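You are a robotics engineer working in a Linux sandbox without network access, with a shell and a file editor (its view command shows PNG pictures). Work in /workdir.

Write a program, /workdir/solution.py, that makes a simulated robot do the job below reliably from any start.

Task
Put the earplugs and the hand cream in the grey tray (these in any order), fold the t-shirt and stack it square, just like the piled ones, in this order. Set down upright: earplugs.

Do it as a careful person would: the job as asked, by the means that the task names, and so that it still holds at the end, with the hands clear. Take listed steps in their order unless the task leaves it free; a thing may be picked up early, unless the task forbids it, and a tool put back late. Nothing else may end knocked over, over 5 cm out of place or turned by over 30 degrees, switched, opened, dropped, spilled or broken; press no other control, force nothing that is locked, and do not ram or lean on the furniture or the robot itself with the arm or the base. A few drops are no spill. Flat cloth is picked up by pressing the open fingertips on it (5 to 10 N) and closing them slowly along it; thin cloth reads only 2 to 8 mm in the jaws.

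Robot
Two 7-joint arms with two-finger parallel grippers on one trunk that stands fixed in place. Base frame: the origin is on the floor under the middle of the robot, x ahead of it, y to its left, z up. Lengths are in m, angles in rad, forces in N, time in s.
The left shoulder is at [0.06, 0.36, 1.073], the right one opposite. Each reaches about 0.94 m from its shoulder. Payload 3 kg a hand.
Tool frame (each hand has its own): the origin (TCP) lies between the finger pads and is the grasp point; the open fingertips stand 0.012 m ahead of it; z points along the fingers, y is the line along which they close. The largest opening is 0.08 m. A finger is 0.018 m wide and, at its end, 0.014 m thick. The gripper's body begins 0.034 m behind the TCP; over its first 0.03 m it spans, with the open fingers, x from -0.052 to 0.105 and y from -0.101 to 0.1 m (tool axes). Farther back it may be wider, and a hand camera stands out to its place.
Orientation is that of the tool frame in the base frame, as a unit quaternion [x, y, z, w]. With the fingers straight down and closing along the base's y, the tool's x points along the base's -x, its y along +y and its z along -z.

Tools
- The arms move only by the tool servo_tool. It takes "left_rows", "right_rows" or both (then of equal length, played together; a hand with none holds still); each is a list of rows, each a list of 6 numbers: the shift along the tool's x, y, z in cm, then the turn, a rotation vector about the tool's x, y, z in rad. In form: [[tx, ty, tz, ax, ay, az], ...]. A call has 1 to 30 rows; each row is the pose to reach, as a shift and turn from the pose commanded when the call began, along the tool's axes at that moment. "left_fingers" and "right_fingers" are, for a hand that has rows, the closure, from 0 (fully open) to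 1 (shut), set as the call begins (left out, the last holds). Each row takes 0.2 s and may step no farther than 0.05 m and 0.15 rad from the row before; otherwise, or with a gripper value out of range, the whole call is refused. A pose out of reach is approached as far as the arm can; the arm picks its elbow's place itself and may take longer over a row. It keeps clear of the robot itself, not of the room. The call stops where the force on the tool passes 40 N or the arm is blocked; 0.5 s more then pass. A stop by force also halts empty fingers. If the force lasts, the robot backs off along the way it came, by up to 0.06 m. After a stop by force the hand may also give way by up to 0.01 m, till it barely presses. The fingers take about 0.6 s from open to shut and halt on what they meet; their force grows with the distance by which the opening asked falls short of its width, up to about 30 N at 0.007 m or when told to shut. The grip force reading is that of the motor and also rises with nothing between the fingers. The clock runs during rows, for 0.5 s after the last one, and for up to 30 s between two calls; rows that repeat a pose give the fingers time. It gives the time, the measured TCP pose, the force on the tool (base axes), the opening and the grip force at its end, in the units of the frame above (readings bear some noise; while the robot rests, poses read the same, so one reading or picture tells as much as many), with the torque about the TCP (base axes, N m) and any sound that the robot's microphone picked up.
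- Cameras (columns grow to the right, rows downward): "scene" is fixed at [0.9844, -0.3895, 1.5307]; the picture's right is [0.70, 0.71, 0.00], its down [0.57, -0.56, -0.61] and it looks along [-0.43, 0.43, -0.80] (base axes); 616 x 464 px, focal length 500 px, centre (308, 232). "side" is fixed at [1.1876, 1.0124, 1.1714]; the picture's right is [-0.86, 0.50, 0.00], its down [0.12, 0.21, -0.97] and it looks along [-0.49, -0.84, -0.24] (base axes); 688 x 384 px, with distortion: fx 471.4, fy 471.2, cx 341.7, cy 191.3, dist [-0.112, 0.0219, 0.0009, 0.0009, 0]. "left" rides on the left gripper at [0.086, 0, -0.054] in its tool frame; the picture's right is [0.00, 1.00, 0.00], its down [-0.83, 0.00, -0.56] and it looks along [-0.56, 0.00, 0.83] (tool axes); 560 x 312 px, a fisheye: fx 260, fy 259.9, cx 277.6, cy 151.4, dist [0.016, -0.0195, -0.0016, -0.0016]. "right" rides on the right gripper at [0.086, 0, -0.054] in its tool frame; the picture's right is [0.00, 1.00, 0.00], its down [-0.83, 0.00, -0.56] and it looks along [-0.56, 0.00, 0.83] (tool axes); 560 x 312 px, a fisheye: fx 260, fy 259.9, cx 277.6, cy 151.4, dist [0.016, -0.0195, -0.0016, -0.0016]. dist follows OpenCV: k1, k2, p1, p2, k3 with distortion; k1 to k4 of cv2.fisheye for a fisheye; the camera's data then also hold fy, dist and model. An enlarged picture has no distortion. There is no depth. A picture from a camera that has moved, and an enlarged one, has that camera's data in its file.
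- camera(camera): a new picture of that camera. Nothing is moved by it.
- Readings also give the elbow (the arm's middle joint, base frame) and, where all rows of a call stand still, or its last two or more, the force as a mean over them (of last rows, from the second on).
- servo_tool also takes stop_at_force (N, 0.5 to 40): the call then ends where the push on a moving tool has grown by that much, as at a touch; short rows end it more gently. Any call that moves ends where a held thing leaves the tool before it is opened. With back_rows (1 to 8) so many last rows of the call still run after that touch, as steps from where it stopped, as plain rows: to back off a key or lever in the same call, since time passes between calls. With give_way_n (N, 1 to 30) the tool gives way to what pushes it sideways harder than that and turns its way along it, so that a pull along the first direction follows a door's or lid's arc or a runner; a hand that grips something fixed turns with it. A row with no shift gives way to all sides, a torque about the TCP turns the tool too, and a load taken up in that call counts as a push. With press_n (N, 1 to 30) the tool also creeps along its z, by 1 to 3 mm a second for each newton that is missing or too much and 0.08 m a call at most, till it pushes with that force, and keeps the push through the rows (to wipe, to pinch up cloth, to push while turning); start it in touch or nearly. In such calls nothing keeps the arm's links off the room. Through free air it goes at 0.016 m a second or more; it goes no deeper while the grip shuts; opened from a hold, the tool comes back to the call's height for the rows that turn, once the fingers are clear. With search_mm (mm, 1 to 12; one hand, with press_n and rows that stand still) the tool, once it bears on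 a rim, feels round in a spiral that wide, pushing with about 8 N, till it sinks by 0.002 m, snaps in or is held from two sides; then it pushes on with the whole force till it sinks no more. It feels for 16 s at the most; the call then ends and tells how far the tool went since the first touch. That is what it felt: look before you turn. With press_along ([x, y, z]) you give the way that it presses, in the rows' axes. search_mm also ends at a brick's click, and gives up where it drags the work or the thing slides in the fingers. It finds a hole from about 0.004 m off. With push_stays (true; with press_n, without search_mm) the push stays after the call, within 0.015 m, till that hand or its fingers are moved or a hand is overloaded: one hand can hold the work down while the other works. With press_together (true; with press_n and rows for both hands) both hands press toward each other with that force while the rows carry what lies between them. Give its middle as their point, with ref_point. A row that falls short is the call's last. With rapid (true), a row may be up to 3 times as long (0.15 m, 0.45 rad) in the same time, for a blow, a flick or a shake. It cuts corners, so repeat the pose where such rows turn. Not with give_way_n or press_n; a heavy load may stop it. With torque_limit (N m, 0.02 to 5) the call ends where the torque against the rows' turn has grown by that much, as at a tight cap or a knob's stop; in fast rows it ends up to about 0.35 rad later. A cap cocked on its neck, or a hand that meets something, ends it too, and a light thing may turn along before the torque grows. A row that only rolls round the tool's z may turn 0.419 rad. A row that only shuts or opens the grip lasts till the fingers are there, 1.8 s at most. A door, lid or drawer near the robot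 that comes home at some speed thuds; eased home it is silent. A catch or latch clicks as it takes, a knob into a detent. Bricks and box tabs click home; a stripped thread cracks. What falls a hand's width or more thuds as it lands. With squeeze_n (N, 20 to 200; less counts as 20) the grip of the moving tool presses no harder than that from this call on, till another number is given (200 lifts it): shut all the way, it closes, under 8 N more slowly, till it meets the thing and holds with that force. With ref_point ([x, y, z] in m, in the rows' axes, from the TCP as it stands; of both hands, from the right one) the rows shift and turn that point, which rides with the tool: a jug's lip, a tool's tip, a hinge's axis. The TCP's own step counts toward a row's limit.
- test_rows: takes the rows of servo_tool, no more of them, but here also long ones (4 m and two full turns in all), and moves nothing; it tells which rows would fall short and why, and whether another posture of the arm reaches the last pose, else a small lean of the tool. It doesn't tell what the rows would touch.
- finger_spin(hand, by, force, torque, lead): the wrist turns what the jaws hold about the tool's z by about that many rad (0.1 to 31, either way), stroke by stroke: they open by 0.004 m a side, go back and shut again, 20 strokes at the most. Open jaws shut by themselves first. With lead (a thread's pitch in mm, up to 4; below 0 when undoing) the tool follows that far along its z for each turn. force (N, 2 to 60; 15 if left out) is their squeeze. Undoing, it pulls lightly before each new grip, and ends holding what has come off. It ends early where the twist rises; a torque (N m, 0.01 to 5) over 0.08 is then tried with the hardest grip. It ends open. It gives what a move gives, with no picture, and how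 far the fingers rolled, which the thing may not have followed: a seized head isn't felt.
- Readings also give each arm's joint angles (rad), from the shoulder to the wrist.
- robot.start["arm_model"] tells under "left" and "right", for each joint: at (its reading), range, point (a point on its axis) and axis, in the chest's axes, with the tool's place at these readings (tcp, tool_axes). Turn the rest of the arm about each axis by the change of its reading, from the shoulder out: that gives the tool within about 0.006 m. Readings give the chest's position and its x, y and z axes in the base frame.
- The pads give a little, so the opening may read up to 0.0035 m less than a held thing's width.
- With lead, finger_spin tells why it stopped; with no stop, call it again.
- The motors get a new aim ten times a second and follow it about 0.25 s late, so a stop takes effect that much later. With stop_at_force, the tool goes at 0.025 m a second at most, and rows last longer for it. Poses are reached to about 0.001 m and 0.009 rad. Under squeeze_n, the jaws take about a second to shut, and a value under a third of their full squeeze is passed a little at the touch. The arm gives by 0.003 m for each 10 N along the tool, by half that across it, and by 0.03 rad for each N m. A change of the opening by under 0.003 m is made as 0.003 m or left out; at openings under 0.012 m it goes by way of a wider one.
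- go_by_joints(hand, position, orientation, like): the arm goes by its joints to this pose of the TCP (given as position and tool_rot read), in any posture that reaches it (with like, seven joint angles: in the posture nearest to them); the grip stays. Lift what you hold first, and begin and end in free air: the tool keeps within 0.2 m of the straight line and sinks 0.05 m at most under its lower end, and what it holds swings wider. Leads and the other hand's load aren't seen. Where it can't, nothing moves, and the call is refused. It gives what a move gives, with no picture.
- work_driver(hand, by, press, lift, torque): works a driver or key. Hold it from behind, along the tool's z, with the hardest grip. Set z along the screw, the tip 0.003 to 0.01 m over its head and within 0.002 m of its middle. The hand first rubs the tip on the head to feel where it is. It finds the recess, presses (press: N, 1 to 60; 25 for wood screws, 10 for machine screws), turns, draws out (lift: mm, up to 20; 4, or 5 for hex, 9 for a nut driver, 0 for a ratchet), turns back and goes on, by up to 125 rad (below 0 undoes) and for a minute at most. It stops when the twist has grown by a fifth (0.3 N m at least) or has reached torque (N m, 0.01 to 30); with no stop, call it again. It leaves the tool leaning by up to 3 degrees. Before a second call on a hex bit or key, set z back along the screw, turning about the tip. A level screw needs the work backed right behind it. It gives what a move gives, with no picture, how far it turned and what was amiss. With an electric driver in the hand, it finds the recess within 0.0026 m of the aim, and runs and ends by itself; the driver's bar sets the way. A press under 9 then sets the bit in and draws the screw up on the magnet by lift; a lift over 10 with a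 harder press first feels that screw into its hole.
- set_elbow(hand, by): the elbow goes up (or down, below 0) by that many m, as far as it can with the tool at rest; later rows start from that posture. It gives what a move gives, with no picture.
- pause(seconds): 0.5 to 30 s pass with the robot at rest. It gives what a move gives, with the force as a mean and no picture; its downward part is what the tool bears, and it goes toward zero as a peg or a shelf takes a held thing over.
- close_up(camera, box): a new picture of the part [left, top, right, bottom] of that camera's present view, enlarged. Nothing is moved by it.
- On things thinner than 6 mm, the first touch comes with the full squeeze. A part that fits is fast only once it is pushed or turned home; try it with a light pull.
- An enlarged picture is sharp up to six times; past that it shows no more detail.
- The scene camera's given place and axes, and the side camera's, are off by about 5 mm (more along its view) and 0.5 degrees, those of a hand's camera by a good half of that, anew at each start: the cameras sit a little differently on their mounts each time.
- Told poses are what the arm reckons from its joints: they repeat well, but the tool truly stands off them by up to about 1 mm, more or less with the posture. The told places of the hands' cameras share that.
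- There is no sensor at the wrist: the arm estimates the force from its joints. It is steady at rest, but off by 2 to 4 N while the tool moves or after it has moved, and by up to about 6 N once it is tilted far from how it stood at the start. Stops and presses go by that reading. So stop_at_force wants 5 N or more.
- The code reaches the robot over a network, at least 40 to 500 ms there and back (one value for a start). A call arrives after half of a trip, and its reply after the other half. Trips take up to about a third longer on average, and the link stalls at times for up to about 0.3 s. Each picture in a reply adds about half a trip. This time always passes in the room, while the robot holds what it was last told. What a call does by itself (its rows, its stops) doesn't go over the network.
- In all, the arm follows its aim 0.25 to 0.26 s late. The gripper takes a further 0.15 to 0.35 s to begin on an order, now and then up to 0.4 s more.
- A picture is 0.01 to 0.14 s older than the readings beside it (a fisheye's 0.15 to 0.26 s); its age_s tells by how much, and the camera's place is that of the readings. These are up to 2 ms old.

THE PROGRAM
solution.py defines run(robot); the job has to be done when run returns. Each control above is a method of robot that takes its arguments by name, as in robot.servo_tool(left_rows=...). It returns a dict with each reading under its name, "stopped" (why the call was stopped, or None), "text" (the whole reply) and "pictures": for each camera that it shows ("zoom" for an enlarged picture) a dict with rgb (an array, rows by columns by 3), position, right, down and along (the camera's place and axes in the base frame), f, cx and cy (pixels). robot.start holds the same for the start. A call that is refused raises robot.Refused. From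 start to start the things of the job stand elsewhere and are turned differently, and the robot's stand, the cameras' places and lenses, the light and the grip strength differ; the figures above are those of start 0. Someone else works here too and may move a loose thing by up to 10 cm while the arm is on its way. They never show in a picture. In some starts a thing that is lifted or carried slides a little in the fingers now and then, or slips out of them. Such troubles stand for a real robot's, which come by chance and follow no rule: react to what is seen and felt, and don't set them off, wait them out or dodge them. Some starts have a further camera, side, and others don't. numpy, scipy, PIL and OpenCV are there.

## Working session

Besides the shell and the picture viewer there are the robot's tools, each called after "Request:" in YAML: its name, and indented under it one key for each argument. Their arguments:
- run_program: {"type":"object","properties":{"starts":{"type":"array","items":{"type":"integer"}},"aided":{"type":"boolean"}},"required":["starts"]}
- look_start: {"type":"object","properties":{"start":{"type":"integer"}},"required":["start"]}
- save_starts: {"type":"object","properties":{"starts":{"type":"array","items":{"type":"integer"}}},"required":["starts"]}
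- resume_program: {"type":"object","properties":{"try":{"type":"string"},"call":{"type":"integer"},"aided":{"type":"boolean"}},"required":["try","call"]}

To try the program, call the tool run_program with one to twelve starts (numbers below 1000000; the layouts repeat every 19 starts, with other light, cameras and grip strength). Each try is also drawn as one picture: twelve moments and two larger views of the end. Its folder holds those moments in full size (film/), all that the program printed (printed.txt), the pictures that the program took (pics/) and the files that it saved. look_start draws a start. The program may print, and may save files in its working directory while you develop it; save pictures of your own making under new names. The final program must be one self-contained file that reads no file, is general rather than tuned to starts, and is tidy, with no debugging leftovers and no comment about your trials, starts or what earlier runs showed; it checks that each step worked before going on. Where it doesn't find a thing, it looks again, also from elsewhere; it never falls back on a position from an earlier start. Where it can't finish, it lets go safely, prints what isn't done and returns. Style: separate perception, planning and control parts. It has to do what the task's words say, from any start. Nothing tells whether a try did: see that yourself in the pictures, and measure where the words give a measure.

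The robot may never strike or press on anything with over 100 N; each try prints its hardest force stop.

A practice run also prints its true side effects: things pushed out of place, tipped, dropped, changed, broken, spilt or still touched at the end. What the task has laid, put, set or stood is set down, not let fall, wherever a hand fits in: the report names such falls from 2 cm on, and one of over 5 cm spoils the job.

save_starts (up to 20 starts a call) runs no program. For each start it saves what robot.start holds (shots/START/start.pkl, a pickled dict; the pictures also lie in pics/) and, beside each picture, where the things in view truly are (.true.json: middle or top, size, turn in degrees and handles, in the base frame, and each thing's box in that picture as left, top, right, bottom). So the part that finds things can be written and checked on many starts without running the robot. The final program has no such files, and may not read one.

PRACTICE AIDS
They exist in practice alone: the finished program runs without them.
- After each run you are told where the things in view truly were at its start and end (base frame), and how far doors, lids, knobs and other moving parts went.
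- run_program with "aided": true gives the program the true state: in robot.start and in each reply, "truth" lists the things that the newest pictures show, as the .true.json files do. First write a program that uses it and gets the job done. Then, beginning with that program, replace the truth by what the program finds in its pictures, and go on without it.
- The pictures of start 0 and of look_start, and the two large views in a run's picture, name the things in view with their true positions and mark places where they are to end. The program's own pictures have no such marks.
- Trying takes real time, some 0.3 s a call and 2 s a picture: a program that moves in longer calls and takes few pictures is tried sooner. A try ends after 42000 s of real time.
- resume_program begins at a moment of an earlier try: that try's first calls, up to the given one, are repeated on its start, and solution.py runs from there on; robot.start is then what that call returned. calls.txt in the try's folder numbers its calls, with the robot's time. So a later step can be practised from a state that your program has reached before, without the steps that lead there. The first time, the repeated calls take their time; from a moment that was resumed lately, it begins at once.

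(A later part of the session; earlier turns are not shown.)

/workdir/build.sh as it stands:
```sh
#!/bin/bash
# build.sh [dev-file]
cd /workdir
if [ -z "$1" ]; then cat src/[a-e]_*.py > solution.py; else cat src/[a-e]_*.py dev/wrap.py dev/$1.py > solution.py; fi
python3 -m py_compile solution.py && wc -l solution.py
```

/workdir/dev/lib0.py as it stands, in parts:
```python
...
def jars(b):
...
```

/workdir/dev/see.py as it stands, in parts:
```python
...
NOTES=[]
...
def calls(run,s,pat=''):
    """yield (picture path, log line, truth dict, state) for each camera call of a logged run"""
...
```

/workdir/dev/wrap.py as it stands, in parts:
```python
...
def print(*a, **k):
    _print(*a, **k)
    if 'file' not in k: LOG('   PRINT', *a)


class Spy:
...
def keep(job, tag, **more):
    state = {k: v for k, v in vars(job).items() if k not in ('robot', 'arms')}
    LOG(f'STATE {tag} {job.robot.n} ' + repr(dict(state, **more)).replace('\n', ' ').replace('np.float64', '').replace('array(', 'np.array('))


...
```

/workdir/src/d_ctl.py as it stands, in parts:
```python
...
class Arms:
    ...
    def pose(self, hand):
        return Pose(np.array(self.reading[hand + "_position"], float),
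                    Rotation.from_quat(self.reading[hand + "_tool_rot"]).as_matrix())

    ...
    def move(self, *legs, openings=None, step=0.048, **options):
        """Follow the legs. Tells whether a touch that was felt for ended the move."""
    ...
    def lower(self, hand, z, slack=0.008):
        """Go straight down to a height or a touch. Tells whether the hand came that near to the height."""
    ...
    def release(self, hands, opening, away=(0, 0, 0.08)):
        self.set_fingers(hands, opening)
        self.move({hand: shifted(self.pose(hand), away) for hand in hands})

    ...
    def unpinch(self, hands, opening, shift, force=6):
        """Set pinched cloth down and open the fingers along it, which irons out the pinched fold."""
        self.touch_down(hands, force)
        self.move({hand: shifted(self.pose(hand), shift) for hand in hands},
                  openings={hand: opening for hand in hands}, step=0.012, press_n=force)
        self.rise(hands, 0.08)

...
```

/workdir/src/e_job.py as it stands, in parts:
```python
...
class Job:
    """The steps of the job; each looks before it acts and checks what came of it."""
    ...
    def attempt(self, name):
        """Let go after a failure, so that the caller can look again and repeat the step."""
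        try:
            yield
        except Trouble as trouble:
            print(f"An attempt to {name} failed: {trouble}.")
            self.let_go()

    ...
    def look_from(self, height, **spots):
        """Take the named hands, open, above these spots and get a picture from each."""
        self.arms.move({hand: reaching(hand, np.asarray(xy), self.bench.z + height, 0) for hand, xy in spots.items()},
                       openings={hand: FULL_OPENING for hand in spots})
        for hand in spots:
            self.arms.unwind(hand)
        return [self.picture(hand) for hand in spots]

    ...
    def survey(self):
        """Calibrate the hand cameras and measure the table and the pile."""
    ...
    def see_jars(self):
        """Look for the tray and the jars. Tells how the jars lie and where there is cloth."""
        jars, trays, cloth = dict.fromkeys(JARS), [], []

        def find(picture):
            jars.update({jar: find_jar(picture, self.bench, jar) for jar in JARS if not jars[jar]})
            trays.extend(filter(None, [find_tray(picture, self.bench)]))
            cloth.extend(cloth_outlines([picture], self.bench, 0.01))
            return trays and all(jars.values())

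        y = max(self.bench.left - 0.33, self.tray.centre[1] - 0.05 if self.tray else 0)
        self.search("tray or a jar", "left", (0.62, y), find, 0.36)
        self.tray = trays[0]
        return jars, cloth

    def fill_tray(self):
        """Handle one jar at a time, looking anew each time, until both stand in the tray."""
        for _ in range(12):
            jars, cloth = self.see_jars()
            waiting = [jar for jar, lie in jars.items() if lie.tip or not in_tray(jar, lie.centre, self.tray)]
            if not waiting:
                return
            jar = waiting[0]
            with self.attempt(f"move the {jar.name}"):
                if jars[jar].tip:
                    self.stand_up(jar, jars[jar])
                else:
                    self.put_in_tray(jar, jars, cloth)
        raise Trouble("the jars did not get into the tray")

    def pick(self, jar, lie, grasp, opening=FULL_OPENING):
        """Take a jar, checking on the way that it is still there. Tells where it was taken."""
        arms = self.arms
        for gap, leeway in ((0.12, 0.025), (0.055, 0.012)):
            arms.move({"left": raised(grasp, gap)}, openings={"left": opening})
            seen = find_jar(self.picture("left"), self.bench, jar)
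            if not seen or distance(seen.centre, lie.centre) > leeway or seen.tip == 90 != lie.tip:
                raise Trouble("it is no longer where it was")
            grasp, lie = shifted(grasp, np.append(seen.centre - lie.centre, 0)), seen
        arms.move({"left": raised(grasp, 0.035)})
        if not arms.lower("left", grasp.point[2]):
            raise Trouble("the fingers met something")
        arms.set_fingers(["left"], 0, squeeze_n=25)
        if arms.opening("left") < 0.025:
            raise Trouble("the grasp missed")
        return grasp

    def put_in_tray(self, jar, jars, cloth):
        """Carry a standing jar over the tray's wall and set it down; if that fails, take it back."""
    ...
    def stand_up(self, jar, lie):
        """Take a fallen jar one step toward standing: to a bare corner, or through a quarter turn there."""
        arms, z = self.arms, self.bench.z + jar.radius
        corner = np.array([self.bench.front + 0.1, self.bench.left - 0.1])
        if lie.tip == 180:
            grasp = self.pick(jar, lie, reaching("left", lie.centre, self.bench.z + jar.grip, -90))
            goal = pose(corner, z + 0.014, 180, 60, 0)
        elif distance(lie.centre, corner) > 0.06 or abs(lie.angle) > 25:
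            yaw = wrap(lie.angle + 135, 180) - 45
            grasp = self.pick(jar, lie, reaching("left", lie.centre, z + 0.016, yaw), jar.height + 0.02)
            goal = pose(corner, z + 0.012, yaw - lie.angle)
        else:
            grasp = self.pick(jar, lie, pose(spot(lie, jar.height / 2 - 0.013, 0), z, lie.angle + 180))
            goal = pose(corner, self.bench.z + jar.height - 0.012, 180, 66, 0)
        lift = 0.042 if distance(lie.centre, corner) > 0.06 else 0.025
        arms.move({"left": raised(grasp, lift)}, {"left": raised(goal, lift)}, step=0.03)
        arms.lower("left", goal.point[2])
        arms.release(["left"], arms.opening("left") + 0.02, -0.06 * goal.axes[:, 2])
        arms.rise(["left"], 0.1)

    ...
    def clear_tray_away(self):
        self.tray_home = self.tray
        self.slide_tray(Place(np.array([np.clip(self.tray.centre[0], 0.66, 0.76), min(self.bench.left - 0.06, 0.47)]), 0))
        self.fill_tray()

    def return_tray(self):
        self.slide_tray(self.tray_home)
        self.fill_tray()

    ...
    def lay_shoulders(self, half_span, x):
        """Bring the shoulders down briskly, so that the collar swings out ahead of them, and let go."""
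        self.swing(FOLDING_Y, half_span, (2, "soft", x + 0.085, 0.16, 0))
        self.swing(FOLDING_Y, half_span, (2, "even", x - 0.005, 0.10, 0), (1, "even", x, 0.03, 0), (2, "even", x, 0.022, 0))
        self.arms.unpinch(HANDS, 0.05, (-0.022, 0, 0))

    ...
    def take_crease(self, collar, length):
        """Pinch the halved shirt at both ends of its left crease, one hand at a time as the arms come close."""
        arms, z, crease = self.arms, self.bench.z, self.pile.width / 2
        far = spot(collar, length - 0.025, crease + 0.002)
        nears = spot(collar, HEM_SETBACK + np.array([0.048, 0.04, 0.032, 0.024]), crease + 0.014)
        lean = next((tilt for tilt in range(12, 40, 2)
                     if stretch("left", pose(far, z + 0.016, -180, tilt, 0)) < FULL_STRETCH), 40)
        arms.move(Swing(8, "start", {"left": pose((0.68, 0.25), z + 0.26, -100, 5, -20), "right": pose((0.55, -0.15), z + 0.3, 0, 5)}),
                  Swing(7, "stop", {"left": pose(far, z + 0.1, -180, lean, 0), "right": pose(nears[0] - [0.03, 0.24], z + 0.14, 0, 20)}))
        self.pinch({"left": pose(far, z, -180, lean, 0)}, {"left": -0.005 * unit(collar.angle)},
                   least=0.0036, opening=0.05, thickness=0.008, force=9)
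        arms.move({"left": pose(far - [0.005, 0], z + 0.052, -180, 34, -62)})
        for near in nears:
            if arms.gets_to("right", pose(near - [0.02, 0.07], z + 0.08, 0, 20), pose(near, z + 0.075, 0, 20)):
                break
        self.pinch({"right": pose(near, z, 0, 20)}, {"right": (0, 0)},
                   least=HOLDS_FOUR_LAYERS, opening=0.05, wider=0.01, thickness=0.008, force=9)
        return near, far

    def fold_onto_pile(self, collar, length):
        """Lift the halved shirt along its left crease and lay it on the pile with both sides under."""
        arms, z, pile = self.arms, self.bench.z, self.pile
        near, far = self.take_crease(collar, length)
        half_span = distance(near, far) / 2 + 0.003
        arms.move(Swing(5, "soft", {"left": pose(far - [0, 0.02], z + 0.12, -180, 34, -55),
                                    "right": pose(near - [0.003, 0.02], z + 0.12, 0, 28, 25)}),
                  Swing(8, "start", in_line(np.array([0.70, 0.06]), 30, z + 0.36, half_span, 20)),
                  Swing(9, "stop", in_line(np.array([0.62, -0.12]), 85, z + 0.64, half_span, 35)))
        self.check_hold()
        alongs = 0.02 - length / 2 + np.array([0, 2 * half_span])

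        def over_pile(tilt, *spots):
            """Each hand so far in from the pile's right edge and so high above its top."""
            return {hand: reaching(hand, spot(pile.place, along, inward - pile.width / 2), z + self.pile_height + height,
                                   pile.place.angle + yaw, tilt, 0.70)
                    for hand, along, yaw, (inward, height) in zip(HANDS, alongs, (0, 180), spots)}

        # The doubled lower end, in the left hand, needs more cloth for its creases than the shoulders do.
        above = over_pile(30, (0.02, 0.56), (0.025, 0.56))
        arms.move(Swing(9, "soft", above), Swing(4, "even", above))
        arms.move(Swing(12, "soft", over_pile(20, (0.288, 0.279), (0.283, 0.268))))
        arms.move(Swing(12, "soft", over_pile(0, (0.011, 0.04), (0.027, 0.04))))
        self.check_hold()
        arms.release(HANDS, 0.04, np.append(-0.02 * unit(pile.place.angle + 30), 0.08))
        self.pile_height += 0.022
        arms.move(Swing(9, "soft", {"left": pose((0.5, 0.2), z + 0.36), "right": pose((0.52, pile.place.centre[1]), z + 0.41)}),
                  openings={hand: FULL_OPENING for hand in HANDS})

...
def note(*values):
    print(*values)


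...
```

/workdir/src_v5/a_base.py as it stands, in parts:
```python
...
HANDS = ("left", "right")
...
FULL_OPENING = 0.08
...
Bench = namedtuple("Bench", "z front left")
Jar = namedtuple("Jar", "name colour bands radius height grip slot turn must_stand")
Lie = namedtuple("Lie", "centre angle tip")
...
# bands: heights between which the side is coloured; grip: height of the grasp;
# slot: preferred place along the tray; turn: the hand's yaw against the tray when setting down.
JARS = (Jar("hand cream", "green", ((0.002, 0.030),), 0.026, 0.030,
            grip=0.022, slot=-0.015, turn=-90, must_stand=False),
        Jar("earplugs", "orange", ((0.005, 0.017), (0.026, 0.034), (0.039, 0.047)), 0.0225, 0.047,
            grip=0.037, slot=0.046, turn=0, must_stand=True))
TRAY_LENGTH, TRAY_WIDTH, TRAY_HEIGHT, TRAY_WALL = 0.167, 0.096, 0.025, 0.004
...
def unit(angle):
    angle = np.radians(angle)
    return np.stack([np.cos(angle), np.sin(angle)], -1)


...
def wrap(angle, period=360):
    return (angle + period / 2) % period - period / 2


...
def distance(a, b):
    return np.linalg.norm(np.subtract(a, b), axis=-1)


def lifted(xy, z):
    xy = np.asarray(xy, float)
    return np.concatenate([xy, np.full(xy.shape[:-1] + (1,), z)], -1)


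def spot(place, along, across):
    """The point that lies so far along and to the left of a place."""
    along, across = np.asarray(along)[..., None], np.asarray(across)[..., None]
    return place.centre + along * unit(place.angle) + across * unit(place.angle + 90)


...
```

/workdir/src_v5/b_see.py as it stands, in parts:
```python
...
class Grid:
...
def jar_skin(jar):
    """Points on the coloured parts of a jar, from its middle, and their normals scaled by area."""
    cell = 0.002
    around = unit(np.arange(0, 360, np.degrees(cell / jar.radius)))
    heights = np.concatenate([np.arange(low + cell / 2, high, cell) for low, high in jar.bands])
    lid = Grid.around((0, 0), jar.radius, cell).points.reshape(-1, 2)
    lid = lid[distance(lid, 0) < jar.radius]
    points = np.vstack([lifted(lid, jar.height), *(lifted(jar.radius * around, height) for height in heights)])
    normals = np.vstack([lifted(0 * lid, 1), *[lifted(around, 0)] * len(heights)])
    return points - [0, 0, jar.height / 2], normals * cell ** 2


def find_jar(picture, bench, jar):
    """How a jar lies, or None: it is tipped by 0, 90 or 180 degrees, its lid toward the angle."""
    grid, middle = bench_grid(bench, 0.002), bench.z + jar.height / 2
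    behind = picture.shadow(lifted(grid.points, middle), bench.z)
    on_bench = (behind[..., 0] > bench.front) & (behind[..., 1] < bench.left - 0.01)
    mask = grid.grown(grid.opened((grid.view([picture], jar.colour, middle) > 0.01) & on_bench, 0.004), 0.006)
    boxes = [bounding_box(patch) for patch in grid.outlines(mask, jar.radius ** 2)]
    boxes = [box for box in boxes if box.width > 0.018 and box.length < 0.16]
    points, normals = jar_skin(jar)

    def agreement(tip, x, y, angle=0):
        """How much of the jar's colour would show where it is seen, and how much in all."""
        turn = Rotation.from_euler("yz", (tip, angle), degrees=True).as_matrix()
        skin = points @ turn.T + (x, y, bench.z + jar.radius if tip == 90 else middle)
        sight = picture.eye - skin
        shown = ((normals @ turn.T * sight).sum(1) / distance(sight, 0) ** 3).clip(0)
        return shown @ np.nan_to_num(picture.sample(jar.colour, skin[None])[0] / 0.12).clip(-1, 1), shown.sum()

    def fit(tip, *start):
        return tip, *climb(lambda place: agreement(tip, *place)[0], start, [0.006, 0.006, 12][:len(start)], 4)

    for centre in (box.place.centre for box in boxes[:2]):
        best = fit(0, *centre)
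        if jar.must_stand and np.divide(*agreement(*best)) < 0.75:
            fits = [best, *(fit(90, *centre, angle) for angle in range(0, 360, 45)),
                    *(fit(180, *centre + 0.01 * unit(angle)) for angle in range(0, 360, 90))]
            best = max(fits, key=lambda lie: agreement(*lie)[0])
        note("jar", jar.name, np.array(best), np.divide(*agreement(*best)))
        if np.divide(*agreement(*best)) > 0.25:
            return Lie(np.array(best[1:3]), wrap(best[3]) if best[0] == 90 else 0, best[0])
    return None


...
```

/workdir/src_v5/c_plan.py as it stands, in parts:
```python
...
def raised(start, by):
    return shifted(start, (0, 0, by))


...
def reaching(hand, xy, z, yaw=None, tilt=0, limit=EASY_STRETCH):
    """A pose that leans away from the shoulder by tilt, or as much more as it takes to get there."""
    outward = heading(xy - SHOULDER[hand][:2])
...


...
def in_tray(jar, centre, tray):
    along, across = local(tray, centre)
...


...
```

```bash
cd /workdir && python3 - <<'EOF'
def sub(p,*pairs):
    s=open(p).read()
    for a,b in pairs:
        assert s.count(a)==1,(p,a,s.count(a)); s=s.replace(a,b)
    open(p,'w').write(s)
sub('src/a_base.py',
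('"name colour bands radius height grip slot turn must_stand"','"name colour bands radius height grip slot turn tilt has_top"'),
('''# slot: preferred place along the tray; turn: the hand's yaw against the tray when setting down.''',
 '''# slot: preferred place along the tray; turn: the hand's yaw against the tray when setting down;
# tilt: how far to raise it from its side for it to stand; has_top: whether its two ends differ.'''),
('turn=-90, must_stand=False','turn=-90, tilt=52, has_top=False'),
('turn=0, must_stand=True','turn=0, tilt=66, has_top=True'))
sub('src/b_see.py',
('''        if jar.must_stand and np.divide(*agreement(*best)) < 0.75:
            fits = [best, *(fit(90, *centre, angle) for angle in range(0, 360, 45)),
                    *(fit(180, *centre + 0.01 * unit(angle)) for angle in range(0, 360, 90))]
''','''        if np.divide(*agreement(*best)) < 0.75:
            fits = [best, *(fit(90, *centre, angle) for angle in range(0, period, 45)),
                    *(fit(180, *centre + 0.01 * unit(angle)) for angle in range(0, 360, 90) if jar.has_top)]
'''),
('wrap(best[3]) if best[0] == 90','wrap(best[3], period) if best[0] == 90'),
('''    points, normals = jar_skin(jar)
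''','''    points, normals = jar_skin(jar)
    period = 360 if jar.has_top else 180
'''),
('''    points = np.vstack([lifted(lid, jar.height), *(lifted(jar.radius * around, height) for height in heights)])
    normals = np.vstack([lifted(0 * lid, 1), *[lifted(around, 0)] * len(heights)])
''','''    ends = [1] if jar.has_top else [1, 0]
    points = np.vstack([lifted(lid, end * jar.height) for end in ends] + [lifted(jar.radius * around, z) for z in heights])
    normals = np.vstack([lifted(0 * lid, 2 * end - 1) for end in ends] + [lifted(around, 0)] * len(heights))
'''))
sub('src/e_job.py',
('''    def pick(self, jar, lie, grasp, opening=FULL_OPENING):
        """Take a jar, checking on the way that it is still there. Tells where it was taken."""
        arms = self.arms
''','''    def pick(self, jar, lie, grasp, by_ends=False):
        """Take a jar, checking on the way that it is still there. Tells where it was taken."""
        arms = self.arms
        width, opening = (jar.height, jar.height + 0.02) if by_ends else (2 * jar.radius, FULL_OPENING)
'''),
('''        if arms.opening("left") < 0.025:
''','''        if abs(arms.opening("left") - width) > 0.009:
'''),
('yaw), jar.height + 0.02)','yaw), by_ends=True)'),
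('''            goal = pose(corner, self.bench.z + jar.height - 0.012, 180, 66, 0)
''','''            height = unit(jar.tilt) @ (jar.radius, jar.height - 0.013) - 0.005
            goal = pose(corner, self.bench.z + height, 180, jar.tilt, 0)
'''),
('crease + 0.014)','crease + 0.003)'),
('(0.288, 0.279), (0.283, 0.268)','(0.288, 0.276), (0.283, 0.264)'),
('(0.011, 0.04), (0.027, 0.04)','(0.014, 0.04), (0.032, 0.04)'),
('self.arms.unpinch(HANDS, 0.05, (-0.022, 0, 0))','self.arms.unpinch(HANDS, 0.055, (-0.023, 0, 0))'))
EOF
cat > dev/tj.py <<'EOF'
exec(open('/workdir/dev/see.py').read())
from multiprocessing import Pool
def one(d):
    run,s=d.split('/')[-1].split('_start'); out=[]
    for p,f,l,T,st in calls(run,s,'see_jars|pick<'):
        NOTES.clear(); t=time.process_time(); r=find_jar(p,st['bench'],JARS[0])
        out.append(('-' if r is None else f"{'R%d:'%r.angle if r.tip else ''}{NOTES[-1][-1]:.2f}")+('p' if 'pick<' in l else ''))
    return f'{s} {time.process_time()-t:.1f}s '+' '.join(out)
with Pool(4) as P_: print('\n'.join(P_.map(one,sorted(sum((glob.glob(f'/workdir/runs/{r}_start*') for r in sys.argv[1:]),[])))))
EOF
nproc; time python3 dev/tj.py 048 049
```

```text
2
84 0.1s 0.64 0.67p 0.76p 0.73 -p -p 0.73 -p -p 0.74 0.74 0.75 0.74 0.73 0.72 0.73
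85 0.1s 0.67 0.67p 0.76p 0.74 0.54p -p 0.73 0.74 0.75 0.76 0.75 0.73 0.73
86 0.1s 0.59 0.65p 0.70p 0.69 -p -p 0.73 0.72 0.72 0.75 0.74 0.73 0.72
87 0.1s 0.68 0.72p 0.73p 0.74 -p -p 0.76 0.76 0.77 0.78 0.75 0.75 0.75
88 0.0s 0.61 0.65p 0.64p 0.76 0.75p -p 0.79 0.78 0.79 0.78 0.78 0.78 0.78
89 0.1s R-79:0.63 0.63p 0.65p 0.61 0.69p -p 0.63 0.63 0.67 0.67 0.66 0.64 0.63
90 0.0s 0.66 0.71p 0.78p 0.74 0.64p -p 0.77 0.75 0.76 0.75 0.76 0.75 0.76
91 0.1s R-63:0.63 0.64p 0.68p 0.70 0.60p -p 0.70 0.73 0.75 0.74 0.72 0.66 0.72
92 0.0s 0.65 0.68p 0.76p 0.73 -p -p 0.75 0.74 0.73 0.73 0.74 0.73 0.75
93 0.2s 0.60 0.67p 0.66p 0.60 0.68p 0.74p 0.71 -p -p 0.76 0.74 0.75 0.75 0.77 0.74 0.74
94 0.1s 0.64 0.70p 0.76p 0.65 0.69p 0.76p 0.71 0.39p -p 0.73 0.72p 0.66p 0.71 -p -p 0.72 -p -p 0.75 0.75 0.76 0.75 0.77 0.73 0.74
95 0.0s 0.65 0.69p 0.72p 0.65 0.65p 0.73p 0.72 -p -p 0.75 0.76 0.76 0.77 0.77 0.75 0.76
140 0.1s 0.61 0.62p 0.64p 0.73 0.74p -p 0.76 0.75 0.75 0.75 0.75 0.75 0.74
141 0.1s 0.62 0.68p 0.75p 0.71 -p -p 0.72 0.73 0.73 0.74 0.74 0.73 0.72
142 0.2s 0.63 0.69p 0.75p 0.73 0.70p -p 0.71 0.72 0.71 0.74 0.74 0.70 0.71
143 0.1s R-72:0.63 0.63p 0.68p 0.66 -p -p 0.64 0.70 0.72 0.71 0.68 0.62 0.63
144 0.1s 0.59 0.68p 0.72p 0.73 -p -p 0.75 0.75 0.77 0.76 0.75 0.74 0.74
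145 0.0s 0.59 0.63p 0.64p 0.77 0.82p -p 0.79 0.79 0.79 0.79 0.79 0.79 0.79
146 0.1s R-72:0.67 0.65p 0.67p R-85:0.63 R-78:0.58p 0.78p R-73:0.84 R-57:0.57p -p R-67:0.88 R-67:0.87 R-90:0.84 R85:0.83 R87:0.88p R85:0.82p R-6:0.67 R3:0.78p R-6:0.69p R-87:0.81 R-87:0.73 R-88:0.86 R-88:0.80 0.67 R-88:0.76
148 0.2s 0.61 0.66p 0.69p 0.73 0.71p -p 0.75 0.77 0.76 0.76 0.76 0.77 0.75
96 0.1s 0.66 0.69p 0.75p 0.71 0.82p 0.82p 0.73 0.76 0.73 0.76 0.71 0.73 0.74 0.73 0.74 0.72
97 0.1s 0.69 0.67p 0.71p 0.72 -p -p 0.75 0.75 0.75 0.75 0.75 0.74 0.73
98 0.0s 0.58 0.69p 0.73p 0.68 0.75p R45:0.31p 0.72 0.74 0.74 0.75 0.76 0.74 0.76
99 0.1s 0.57 0.68p 0.71p 0.71 0.81p 0.60p 0.74 0.73 0.73 0.75 0.75 0.75 0.75
real	0m21.218s
user	0m39.821s
sys	0m1.500s
```

```bash
cd /workdir && cat > dev/ed.py <<'EOF'
def sub(p,*pairs):
    p='/workdir/src/'+p; s=open(p).read()
    for a,b in pairs:
        assert s.count(a)==1,(p,a,s.count(a)); s=s.replace(a,b)
    open(p,'w').write(s)
EOF
python3 - <<'EOF'
exec(open('/workdir/dev/ed.py').read())
sub('b_see.py',
('''def find_jar(picture, bench, jar):
    """How a jar lies, or None: it is tipped by 0, 90 or 180 degrees, its lid toward the angle."""
''','''def find_jar(picture, bench, jar, known=None):
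    """How a jar lies, or None: it is tipped by 0, 90 or 180 degrees, its lid toward the angle.

    Where it is known how it lay before, only its place is found anew.
    """
'''),
('''        best = fit(0, *centre)
        if np.divide(*agreement(*best)) < 0.75:
''','''        best = fit(known.tip, *centre, known.angle) if known else fit(0, *centre)
        if not known and np.divide(*agreement(*best)) < 0.75:
'''),
('best = max(fits, key=lambda lie: agreement(*lie)[0])','note("fits", [round(agreement(*lie)[0] / agreement(*best)[0], 2) for lie in fits])\n            best = max(fits, key=lambda lie: agreement(*lie)[0] * (0.92 if lie[0] else 1))'))
sub('e_job.py',
('''        self.tray = trays[0]
        return jars, cloth
''','''        self.tray = trays[0]
        for jar in self.waiting(jars):
            close, = self.look_from(0.16, left=jars[jar].centre - [0.02, 0])
            jars[jar] = find_jar(close, self.bench, jar) or jars[jar]
        return jars, cloth

    def waiting(self, jars):
        """The jars that do not yet stand in the tray."""
        return [jar for jar, lie in jars.items() if lie.tip or not in_tray(jar, lie.centre, self.tray)]
'''),
('''            waiting = [jar for jar, lie in jars.items() if lie.tip or not in_tray(jar, lie.centre, self.tray)]
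            if not waiting:
                return
            jar = waiting[0]
''','''            if not self.waiting(jars):
                return
            jar = self.waiting(jars)[0]
'''),
('self.bench, jar)\n            if not seen or distance(seen.centre, lie.centre) > leeway or seen.tip == 90 != lie.tip:','self.bench, jar, lie)\n            if not seen or distance(seen.centre, lie.centre) > leeway:'))
EOF
sed -i "s/{NOTES\[-1\]\[-1\]:.2f}/{max(NOTES[-2][-1][1:]) if len(NOTES)>1 and NOTES[-2][0]=='fits' else 0:.2f}/" dev/tj.py; python3 dev/tj.py 048 049
```

```text
84 0.1s 0.97 0.92p 0.00p 0.97 -p -p 0.98 -p -p 0.97 0.96 0.95 0.97 0.96 0.95 0.96
85 0.1s 0.96 0.94p 0.00p 0.97 0.99p -p 0.97 0.97 0.96 0.00 0.00 0.97 0.98
86 0.1s 1.00 0.93p 0.90p 0.97 -p -p 0.95 0.95 0.96 0.00 0.96 0.96 0.95
87 0.1s 0.97 0.92p 0.90p 0.96 -p -p 0.00 0.00 0.00 0.00 0.00 0.00 0.96
88 0.0s 0.99 0.93p 0.89p 0.00 0.95p -p 0.00 0.00 0.00 0.00 0.00 0.00 0.00
89 0.1s 1.05 0.97p 0.91p 0.98 0.88p -p 0.99 0.99 0.98 0.97 0.97 0.99 0.98
90 0.0s 0.95 0.92p 0.00p 0.97 1.00p -p 0.00 0.00 0.00 0.00 0.00 0.00 0.00
91 0.1s 1.00 0.93p 0.90p 0.97 0.90p -p 0.97 0.97 0.96 0.97 0.97 0.97 0.98
92 0.0s 0.95 0.93p 0.00p 0.96 -p -p 0.95 0.97 0.96 0.97 0.97 0.96 0.00
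93 0.2s 1.00 0.93p 0.90p 0.97 0.95p 0.90p 0.97 -p -p 0.00 0.96 0.96 0.96 0.00 0.96 0.96
94 0.1s 0.96 0.92p 0.00p 0.96 0.92p 0.00p 0.96 1.00p -p 0.96 0.93p 0.97p 0.98 -p -p 0.96 -p -p 0.96 0.95 0.00 0.00 0.00 0.96 0.96
95 0.0s 0.96 0.93p 0.89p 0.96 0.93p 0.90p 0.92 -p -p 0.00 0.00 0.00 0.00 0.00 0.90 0.00
140 0.1s 0.99 0.94p 0.87p 0.93 0.98p -p 0.00 0.91 0.00 0.00 0.92 0.90 0.90
141 0.1s 0.97 0.92p 0.00p 0.98 -p -p 0.96 0.96 0.96 0.96 0.96 0.96 0.96
142 0.1s 0.96 0.92p 0.90p 0.98 0.92p -p 0.98 0.98 0.97 0.96 0.96 0.97 0.98
143 0.1s 1.03 0.94p 0.89p 0.98 -p -p 0.97 0.96 0.96 0.96 0.96 0.97 0.95
144 0.1s 0.99 0.92p 0.89p 0.98 -p -p 0.96 0.00 0.00 0.00 0.00 0.96 0.96
145 0.0s 0.99 0.94p 0.91p 0.00 0.00p -p 0.00 0.00 0.00 0.00 0.00 0.00 0.00
146 0.1s 1.00 0.95p 0.90p R-85:1.89 1.08p 0.00p R-73:1.73 R-57:1.10p -p R-67:1.53 R-67:1.56 R-90:1.15 R85:1.24 R87:1.26p R85:1.18p R-6:1.13 R3:1.23p 1.07p R-87:1.31 R-87:1.10 R-88:1.81 R-88:1.36 0.97 R-88:1.16
148 0.2s 0.98 0.94p 0.89p 0.98 0.94p -p 0.00 0.00 0.00 0.00 0.00 0.00 0.97
96 0.1s 0.99 0.94p 0.88p 0.94 0.00p 0.00p 0.92 0.00 0.93 0.00 0.96 0.92 0.93 0.93 0.94 0.95
97 0.1s 0.95 0.93p 0.89p 0.95 -p -p 0.93 0.00 0.00 0.00 0.00 0.92 0.94
98 0.0s 0.98 0.92p 0.88p 0.97 0.00p 1.01p 0.98 0.97 0.95 0.96 0.00 0.97 0.00
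99 0.1s 0.99 0.94p 0.91p 0.87 0.00p 0.96p 0.86 0.87 0.87 0.00 0.00 0.84 0.85
```

```bash
cd /workdir && python3 - <<'EOF'
exec(open('/workdir/dev/ed.py').read())
sub('b_see.py',('(0.92 if lie[0] else 1)','(0.95 if lie[0] else 1)'))
EOF
cat > dev/r_tip.py <<'EOF'
import os as _os
TRUTH = ('tray', 'earpl', 'cream')
def dev(robot):
    # practice: lay a jar on its side (on the table or in the tray), then let the program recover
    s = int(_os.getcwd().split('start')[-1])
    job = Job(Spy(robot)); arms = job.arms
    job.survey(); keep(job, 'survey')
    jar = JARS[s % 4 == 3]
    rng = np.random.default_rng(s)
    jars, cloth = job.see_jars()
    with job.attempt('set up'):
        if jar is JARS[1]:
            job.put_in_tray(JARS[0], jars, cloth)
            jars, cloth = job.see_jars()
        g = job.pick(jar, jars[jar], reaching('left', jars[jar].centre, job.bench.z + jar.grip, -90))
        intray = s % 3 == 0
        yaw = rng.uniform(-200, -100)
        xy = spot(job.tray, 0.048 if jar is JARS[1] else rng.uniform(-0.03, 0.03), 0) if intray else np.array([0.72, job.tray.centre[1] - 0.16])
        if intray: yaw = job.tray.angle + rng.choice([-180, -90, -140])
        note('tip', jar.name, intray, yaw)
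        arms.move({'left': raised(g, 0.08)}, {'left': pose(xy, job.bench.z + 0.12, yaw)}, {'left': pose(xy, job.bench.z + 0.1, yaw, 76, yaw + 180)})
        arms.lower('left', job.bench.z + (0.065 if intray else 0.05))
        arms.release(['left'], 0.075, (0, 0, 0.1))
    job.fill_tray(); keep(job, 'filled')
    job.clear_tray_away(); keep(job, 'away')
    job.return_tray()
EOF
./build.sh r_tip
```

```text
1451 solution.py
```

Request:
run_program:
  starts: [100,101,102,103,104,105,106,108,109,110,111,114]
  aided: true

```text
start 100: the program ran to its end; ended at 188 s after 109 calls; force stops 0; side effects: none; picture: runs/050_start100/film.png
truly, at the start (base frame, m): earplugs middle [0.615, 0.191, 0.763], turned -97.0 degrees; grey tray top [0.741, 0.364, 0.744], turned -64.0 degrees; hand cream middle [0.7, 0.216, 0.755], turned -97.0 degrees; work t-shirt middle [0.79, -0.141, 0.757], its own corners (two of the hem, then the upper outer ends) [[0.758, -0.288, 0.742], [0.78, -0.282, 0.741], [0.596, -0.081, 0.741], [0.687, -0.174, 0.746]], the middle of its top edge [0.854, 0.112, 0.746], 32% lying open; grey tray middle [0.741, 0.364, 0.752], turned -64.0 degrees
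truly, at the end (base frame, m): earplugs middle [0.779, 0.383, 0.767], turned -101.0 degrees; grey tray top [0.742, 0.363, 0.744], turned -64.0 degrees; hand cream middle [0.724, 0.355, 0.759], turned 129.0 degrees; work t-shirt middle [0.79, -0.141, 0.757], its own corners (two of the hem, then the upper outer ends) [[0.758, -0.288, 0.742], [0.78, -0.282, 0.741], [0.596, -0.081, 0.741], [0.687, -0.174, 0.746]], the middle of its top edge [0.854, 0.112, 0.746], 32% lying open; grey tray middle [0.742, 0.363, 0.752], turned -64.0 degrees
An attempt to move the hand cream failed: a move was stopped: stopped in row 5 (left hand): the held thing left the tool; the commanded pose is now the measured one.

start 101: the program ran to its end; ended at 168 s after 96 calls; force stops 0; side effects: none; picture: runs/050_start101/film.png
truly, at the start (base frame, m): earplugs middle [0.629, -0.076, 0.763], turned 23.0 degrees; grey tray top [0.709, 0.187, 0.744], turned -104.0 degrees; hand cream middle [0.687, 0.001, 0.755], turned 177.0 degrees; work t-shirt middle [0.79, -0.291, 0.757], its own corners (two of the hem, then the upper outer ends) [[0.758, -0.438, 0.742], [0.78, -0.432, 0.741], [0.596, -0.231, 0.741], [0.687, -0.324, 0.746]], the middle of its top edge [0.854, -0.038, 0.746], 32% lying open; grey tray middle [0.709, 0.187, 0.752], turned -104.0 degrees
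truly, at the end (base frame, m): earplugs middle [0.748, 0.175, 0.767], turned 39.0 degrees; grey tray top [0.708, 0.184, 0.744], turned -104.0 degrees; hand cream middle [0.691, 0.188, 0.759], turned 93.0 degrees; work t-shirt middle [0.79, -0.291, 0.757], its own corners (two of the hem, then the upper outer ends) [[0.758, -0.438, 0.742], [0.78, -0.432, 0.741], [0.596, -0.231, 0.741], [0.687, -0.324, 0.746]], the middle of its top edge [0.854, -0.038, 0.746], 32% lying open; grey tray middle [0.708, 0.184, 0.752], turned -104.0 degrees
An attempt to set up failed: the left hand did not get where it should.

start 102: the program ran to its end; ended at 194 s after 107 calls; force stops 0; side effects: hand cream was let fall 4 cm into its place; picture: runs/050_start102/film.png
truly, at the start (base frame, m): earplugs middle [0.607, 0.073, 0.763], turned 159.0 degrees; grey tray top [0.708, 0.238, 0.744], turned -92.0 degrees; hand cream middle [0.619, -0.01, 0.755], turned -116.0 degrees; work t-shirt middle [0.79, -0.241, 0.757], its own corners (two of the hem, then the upper outer ends) [[0.758, -0.388, 0.742], [0.78, -0.382, 0.741], [0.596, -0.181, 0.741], [0.687, -0.274, 0.746]], the middle of its top edge [0.854, 0.012, 0.746], 32% lying open; grey tray middle [0.708, 0.238, 0.752], turned -92.0 degrees
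truly, at the end (base frame, m): earplugs middle [0.655, 0.256, 0.767], turned 156.0 degrees; grey tray top [0.711, 0.24, 0.744], turned -92.0 degrees; hand cream middle [0.712, 0.227, 0.77], turned 93.0 degrees; work t-shirt middle [0.79, -0.241, 0.757], its own corners (two of the hem, then the upper outer ends) [[0.758, -0.388, 0.742], [0.78, -0.382, 0.741], [0.596, -0.181, 0.741], [0.687, -0.274, 0.746]], the middle of its top edge [0.854, 0.012, 0.746], 32% lying open; grey tray middle [0.711, 0.24, 0.752], turned -92.0 degrees
An attempt to move the hand cream failed: the fingers met something.

start 103: the program ran to its end; ended at 166 s after 106 calls; force stops 0; side effects: ear plugs on the floor; picture: runs/050_start103/film.png
truly, at the start (base frame, m): earplugs middle [0.728, 0.065, 0.763], turned 14.0 degrees; grey tray top [0.764, 0.245, 0.744], turned -97.0 degrees; hand cream middle [0.634, 0.041, 0.755], turned 178.0 degrees; work t-shirt middle [0.79, -0.241, 0.757], its own corners (two of the hem, then the upper outer ends) [[0.758, -0.388, 0.742], [0.78, -0.382, 0.741], [0.596, -0.181, 0.741], [0.687, -0.274, 0.746]], the middle of its top edge [0.854, 0.012, 0.746], 32% lying open; grey tray middle [0.764, 0.245, 0.752], turned -97.0 degrees
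truly, at the end (base frame, m): earplugs middle [0.95, 0.676, 0.021], turned 5.0 degrees; grey tray top [0.764, 0.245, 0.744], turned -97.0 degrees; hand cream middle [0.741, 0.243, 0.759], turned -173.0 degrees; work t-shirt middle [0.79, -0.241, 0.757], its own corners (two of the hem, then the upper outer ends) [[0.758, -0.388, 0.742], [0.78, -0.382, 0.741], [0.596, -0.181, 0.741], [0.687, -0.274, 0.746]], the middle of its top edge [0.854, 0.012, 0.746], 32% lying open; grey tray middle [0.764, 0.245, 0.752], turned -97.0 degrees
An attempt to move the earplugs failed: a move was stopped: stopped in row 10 (left hand): the held thing left the tool; the commanded pose is now the measured one.
<run_path>.Trouble: the tray or a jar was not found

start 104: the program ran to its end; ended at 163 s after 95 calls; force stops 0; side effects: none; picture: runs/050_start104/film.png
truly, at the start (base frame, m): earplugs middle [0.639, -0.041, 0.763], turned 42.0 degrees; grey tray top [0.81, 0.223, 0.744], turned -118.0 degrees; hand cream middle [0.771, 0.093, 0.755], turned -168.0 degrees; work t-shirt middle [0.79, -0.291, 0.757], its own corners (two of the hem, then the upper outer ends) [[0.758, -0.438, 0.742], [0.78, -0.432, 0.741], [0.596, -0.231, 0.741], [0.687, -0.324, 0.746]], the middle of its top edge [0.854, -0.038, 0.746], 32% lying open; grey tray middle [0.81, 0.223, 0.752], turned -118.0 degrees
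truly, at the end (base frame, m): earplugs middle [0.838, 0.193, 0.767], turned 43.0 degrees; grey tray top [0.807, 0.215, 0.744], turned -118.0 degrees; hand cream middle [0.785, 0.223, 0.759], turned 116.0 degrees; work t-shirt middle [0.79, -0.291, 0.757], its own corners (two of the hem, then the upper outer ends) [[0.758, -0.438, 0.742], [0.78, -0.432, 0.741], [0.596, -0.231, 0.741], [0.687, -0.324, 0.746]], the middle of its top edge [0.854, -0.038, 0.746], 32% lying open; grey tray middle [0.807, 0.215, 0.752], turned -118.0 degrees

start 105: the program ran to its end; ended at 152 s after 78 calls; force stops 0; side effects: none; picture: runs/050_start105/film.png
truly, at the start (base frame, m): earplugs middle [0.613, 0.059, 0.763], turned 1.0 degrees; grey tray top [0.754, 0.183, 0.744], turned -96.0 degrees; hand cream middle [0.765, 0.05, 0.755], turned 58.0 degrees; work t-shirt middle [0.79, -0.291, 0.757], its own corners (two of the hem, then the upper outer ends) [[0.758, -0.438, 0.742], [0.78, -0.432, 0.741], [0.596, -0.231, 0.741], [0.687, -0.324, 0.746]], the middle of its top edge [0.854, -0.038, 0.746], 32% lying open; grey tray middle [0.754, 0.183, 0.752], turned -96.0 degrees
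truly, at the end (base frame, m): earplugs middle [0.798, 0.178, 0.767], turned -6.0 degrees; grey tray top [0.752, 0.175, 0.744], turned -96.0 degrees; hand cream middle [0.749, 0.16, 0.759], turned -92.0 degrees; work t-shirt middle [0.79, -0.291, 0.757], its own corners (two of the hem, then the upper outer ends) [[0.758, -0.438, 0.742], [0.78, -0.432, 0.741], [0.596, -0.231, 0.741], [0.687, -0.324, 0.746]], the middle of its top edge [0.854, -0.038, 0.746], 32% lying open; grey tray middle [0.752, 0.175, 0.752], turned -96.0 degrees

start 106: the program ran to its end; ended at 293 s after 166 calls; force stops 0; side effects: none; picture: runs/050_start106/film.png
truly, at the start (base frame, m): earplugs middle [0.61, 0.093, 0.763], turned 175.0 degrees; grey tray top [0.767, 0.255, 0.744], turned -93.0 degrees; hand cream middle [0.782, 0.097, 0.755], turned -66.0 degrees; work t-shirt middle [0.79, -0.241, 0.757], its own corners (two of the hem, then the upper outer ends) [[0.758, -0.388, 0.742], [0.78, -0.382, 0.741], [0.596, -0.181, 0.741], [0.687, -0.274, 0.746]], the middle of its top edge [0.854, 0.012, 0.746], 32% lying open; grey tray middle [0.767, 0.255, 0.752], turned -93.0 degrees
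truly, at the end (base frame, m): earplugs middle [0.813, 0.254, 0.767], turned 172.0 degrees; grey tray top [0.769, 0.254, 0.744], turned -92.0 degrees; hand cream middle [0.75, 0.256, 0.759], turned -36.0 degrees; work t-shirt middle [0.79, -0.241, 0.757], its own corners (two of the hem, then the upper outer ends) [[0.758, -0.388, 0.742], [0.78, -0.382, 0.741], [0.596, -0.181, 0.741], [0.687, -0.274, 0.746]], the middle of its top edge [0.854, 0.012, 0.746], 32% lying open; grey tray middle [0.769, 0.254, 0.752], turned -92.0 degrees
An attempt to move the hand cream failed: the grasp missed.
An attempt to move the hand cream failed: the grasp missed.

start 108: the program ran to its end; ended at 173 s after 96 calls; force stops 0; side effects: none; picture: runs/050_start108/film.png
truly, at the start (base frame, m): earplugs middle [0.586, 0.101, 0.763], turned -82.0 degrees; grey tray top [0.814, 0.237, 0.744], turned -72.0 degrees; hand cream middle [0.797, 0.098, 0.755], turned 12.0 degrees; work t-shirt middle [0.79, -0.241, 0.757], its own corners (two of the hem, then the upper outer ends) [[0.758, -0.388, 0.742], [0.78, -0.382, 0.741], [0.596, -0.181, 0.741], [0.687, -0.274, 0.746]], the middle of its top edge [0.854, 0.012, 0.746], 32% lying open; grey tray middle [0.814, 0.237, 0.752], turned -72.0 degrees
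truly, at the end (base frame, m): earplugs middle [0.847, 0.246, 0.767], turned -78.0 degrees; grey tray top [0.809, 0.232, 0.744], turned -72.0 degrees; hand cream middle [0.785, 0.23, 0.759], turned -99.0 degrees; work t-shirt middle [0.79, -0.241, 0.757], its own corners (two of the hem, then the upper outer ends) [[0.758, -0.388, 0.742], [0.78, -0.382, 0.741], [0.596, -0.181, 0.741], [0.687, -0.274, 0.746]], the middle of its top edge [0.854, 0.012, 0.746], 32% lying open; grey tray middle [0.809, 0.232, 0.752], turned -72.0 degrees
An attempt to set up failed: a move was stopped: stopped in row 9 (left hand): the held thing left the tool; the commanded pose is now the measured one.

start 109: the program ran to its end; ended at 169 s after 95 calls; force stops 0; side effects: none; picture: runs/050_start109/film.png
truly, at the start (base frame, m): earplugs middle [0.6, 0.01, 0.763], turned 109.0 degrees; grey tray top [0.784, 0.215, 0.744], turned -112.0 degrees; hand cream middle [0.687, 0.074, 0.755], turned -47.0 degrees; work t-shirt middle [0.79, -0.291, 0.757], its own corners (two of the hem, then the upper outer ends) [[0.758, -0.438, 0.742], [0.78, -0.432, 0.741], [0.596, -0.231, 0.741], [0.687, -0.324, 0.746]], the middle of its top edge [0.854, -0.038, 0.746], 32% lying open; grey tray middle [0.784, 0.215, 0.752], turned -112.0 degrees
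truly, at the end (base frame, m): earplugs middle [0.817, 0.185, 0.767], turned 100.0 degrees; grey tray top [0.782, 0.207, 0.744], turned -112.0 degrees; hand cream middle [0.76, 0.209, 0.759], turned 3.0 degrees; work t-shirt middle [0.79, -0.291, 0.757], its own corners (two of the hem, then the upper outer ends) [[0.758, -0.438, 0.742], [0.78, -0.432, 0.741], [0.596, -0.231, 0.741], [0.687, -0.324, 0.746]], the middle of its top edge [0.854, -0.038, 0.746], 32% lying open; grey tray middle [0.782, 0.207, 0.752], turned -112.0 degrees

start 110: the program ran to its end; ended at 217 s after 129 calls; force stops 0; side effects: none; picture: runs/050_start110/film.png
truly, at the start (base frame, m): earplugs middle [0.6, 0.183, 0.763], turned -35.0 degrees; grey tray top [0.792, 0.315, 0.744], turned -79.0 degrees; hand cream middle [0.726, 0.167, 0.755], turned 162.0 degrees; work t-shirt middle [0.79, -0.191, 0.757], its own corners (two of the hem, then the upper outer ends) [[0.758, -0.338, 0.742], [0.78, -0.332, 0.741], [0.596, -0.131, 0.741], [0.687, -0.224, 0.746]], the middle of its top edge [0.854, 0.062, 0.746], 32% lying open; grey tray middle [0.792, 0.315, 0.752], turned -79.0 degrees
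truly, at the end (base frame, m): earplugs middle [0.832, 0.315, 0.767], turned -39.0 degrees; grey tray top [0.79, 0.309, 0.744], turned -79.0 degrees; hand cream middle [0.773, 0.307, 0.759], turned -17.0 degrees; work t-shirt middle [0.79, -0.191, 0.757], its own corners (two of the hem, then the upper outer ends) [[0.758, -0.338, 0.742], [0.78, -0.332, 0.741], [0.596, -0.131, 0.741], [0.687, -0.224, 0.746]], the middle of its top edge [0.854, 0.062, 0.746], 32% lying open; grey tray middle [0.79, 0.309, 0.752], turned -79.0 degrees

start 111: the program ran to its end; ended at 190 s after 94 calls; force stops 0; side effects: none; picture: runs/050_start111/film.png
truly, at the start (base frame, m): earplugs middle [0.603, 0.159, 0.763], turned -19.0 degrees; grey tray top [0.76, 0.27, 0.744], turned -86.0 degrees; hand cream middle [0.683, 0.085, 0.755], turned 10.0 degrees; work t-shirt middle [0.79, -0.241, 0.757], its own corners (two of the hem, then the upper outer ends) [[0.758, -0.388, 0.742], [0.78, -0.382, 0.741], [0.596, -0.181, 0.741], [0.687, -0.274, 0.746]], the middle of its top edge [0.854, 0.012, 0.746], 32% lying open; grey tray middle [0.76, 0.27, 0.752], turned -86.0 degrees
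truly, at the end (base frame, m): earplugs middle [0.786, 0.264, 0.767], turned -15.0 degrees; grey tray top [0.745, 0.264, 0.744], turned -86.0 degrees; hand cream middle [0.724, 0.262, 0.759], turned 17.0 degrees; work t-shirt middle [0.79, -0.241, 0.757], its own corners (two of the hem, then the upper outer ends) [[0.758, -0.388, 0.742], [0.78, -0.382, 0.741], [0.596, -0.181, 0.741], [0.687, -0.274, 0.746]], the middle of its top edge [0.854, 0.012, 0.746], 32% lying open; grey tray middle [0.745, 0.264, 0.752], turned -86.0 degrees
An attempt to set up failed: a move was stopped: stopped in row 9 (left hand): the held thing left the tool; the commanded pose is now the measured one.

start 114: the program ran to its end; ended at 170 s after 94 calls; force stops 0; side effects: hand cream was let fall 3 cm into its place; picture: runs/050_start114/film.png
truly, at the start (base frame, m): earplugs middle [0.654, -0.022, 0.763], turned -98.0 degrees; grey tray top [0.703, 0.239, 0.744], turned -80.0 degrees; hand cream middle [0.748, 0.084, 0.755], turned -23.0 degrees; work t-shirt middle [0.79, -0.241, 0.757], its own corners (two of the hem, then the upper outer ends) [[0.758, -0.388, 0.742], [0.78, -0.382, 0.741], [0.596, -0.181, 0.741], [0.687, -0.274, 0.746]], the middle of its top edge [0.854, 0.012, 0.746], 32% lying open; grey tray middle [0.703, 0.239, 0.752], turned -80.0 degrees
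truly, at the end (base frame, m): earplugs middle [0.742, 0.244, 0.767], turned -43.0 degrees; grey tray top [0.702, 0.237, 0.744], turned -79.0 degrees; hand cream middle [0.672, 0.21, 0.77], turned -87.0 degrees; work t-shirt middle [0.79, -0.241, 0.757], its own corners (two of the hem, then the upper outer ends) [[0.758, -0.388, 0.742], [0.78, -0.382, 0.741], [0.596, -0.181, 0.741], [0.687, -0.274, 0.746]], the middle of its top edge [0.854, 0.012, 0.746], 32% lying open; grey tray middle [0.702, 0.237, 0.752], turned -79.0 degrees
```

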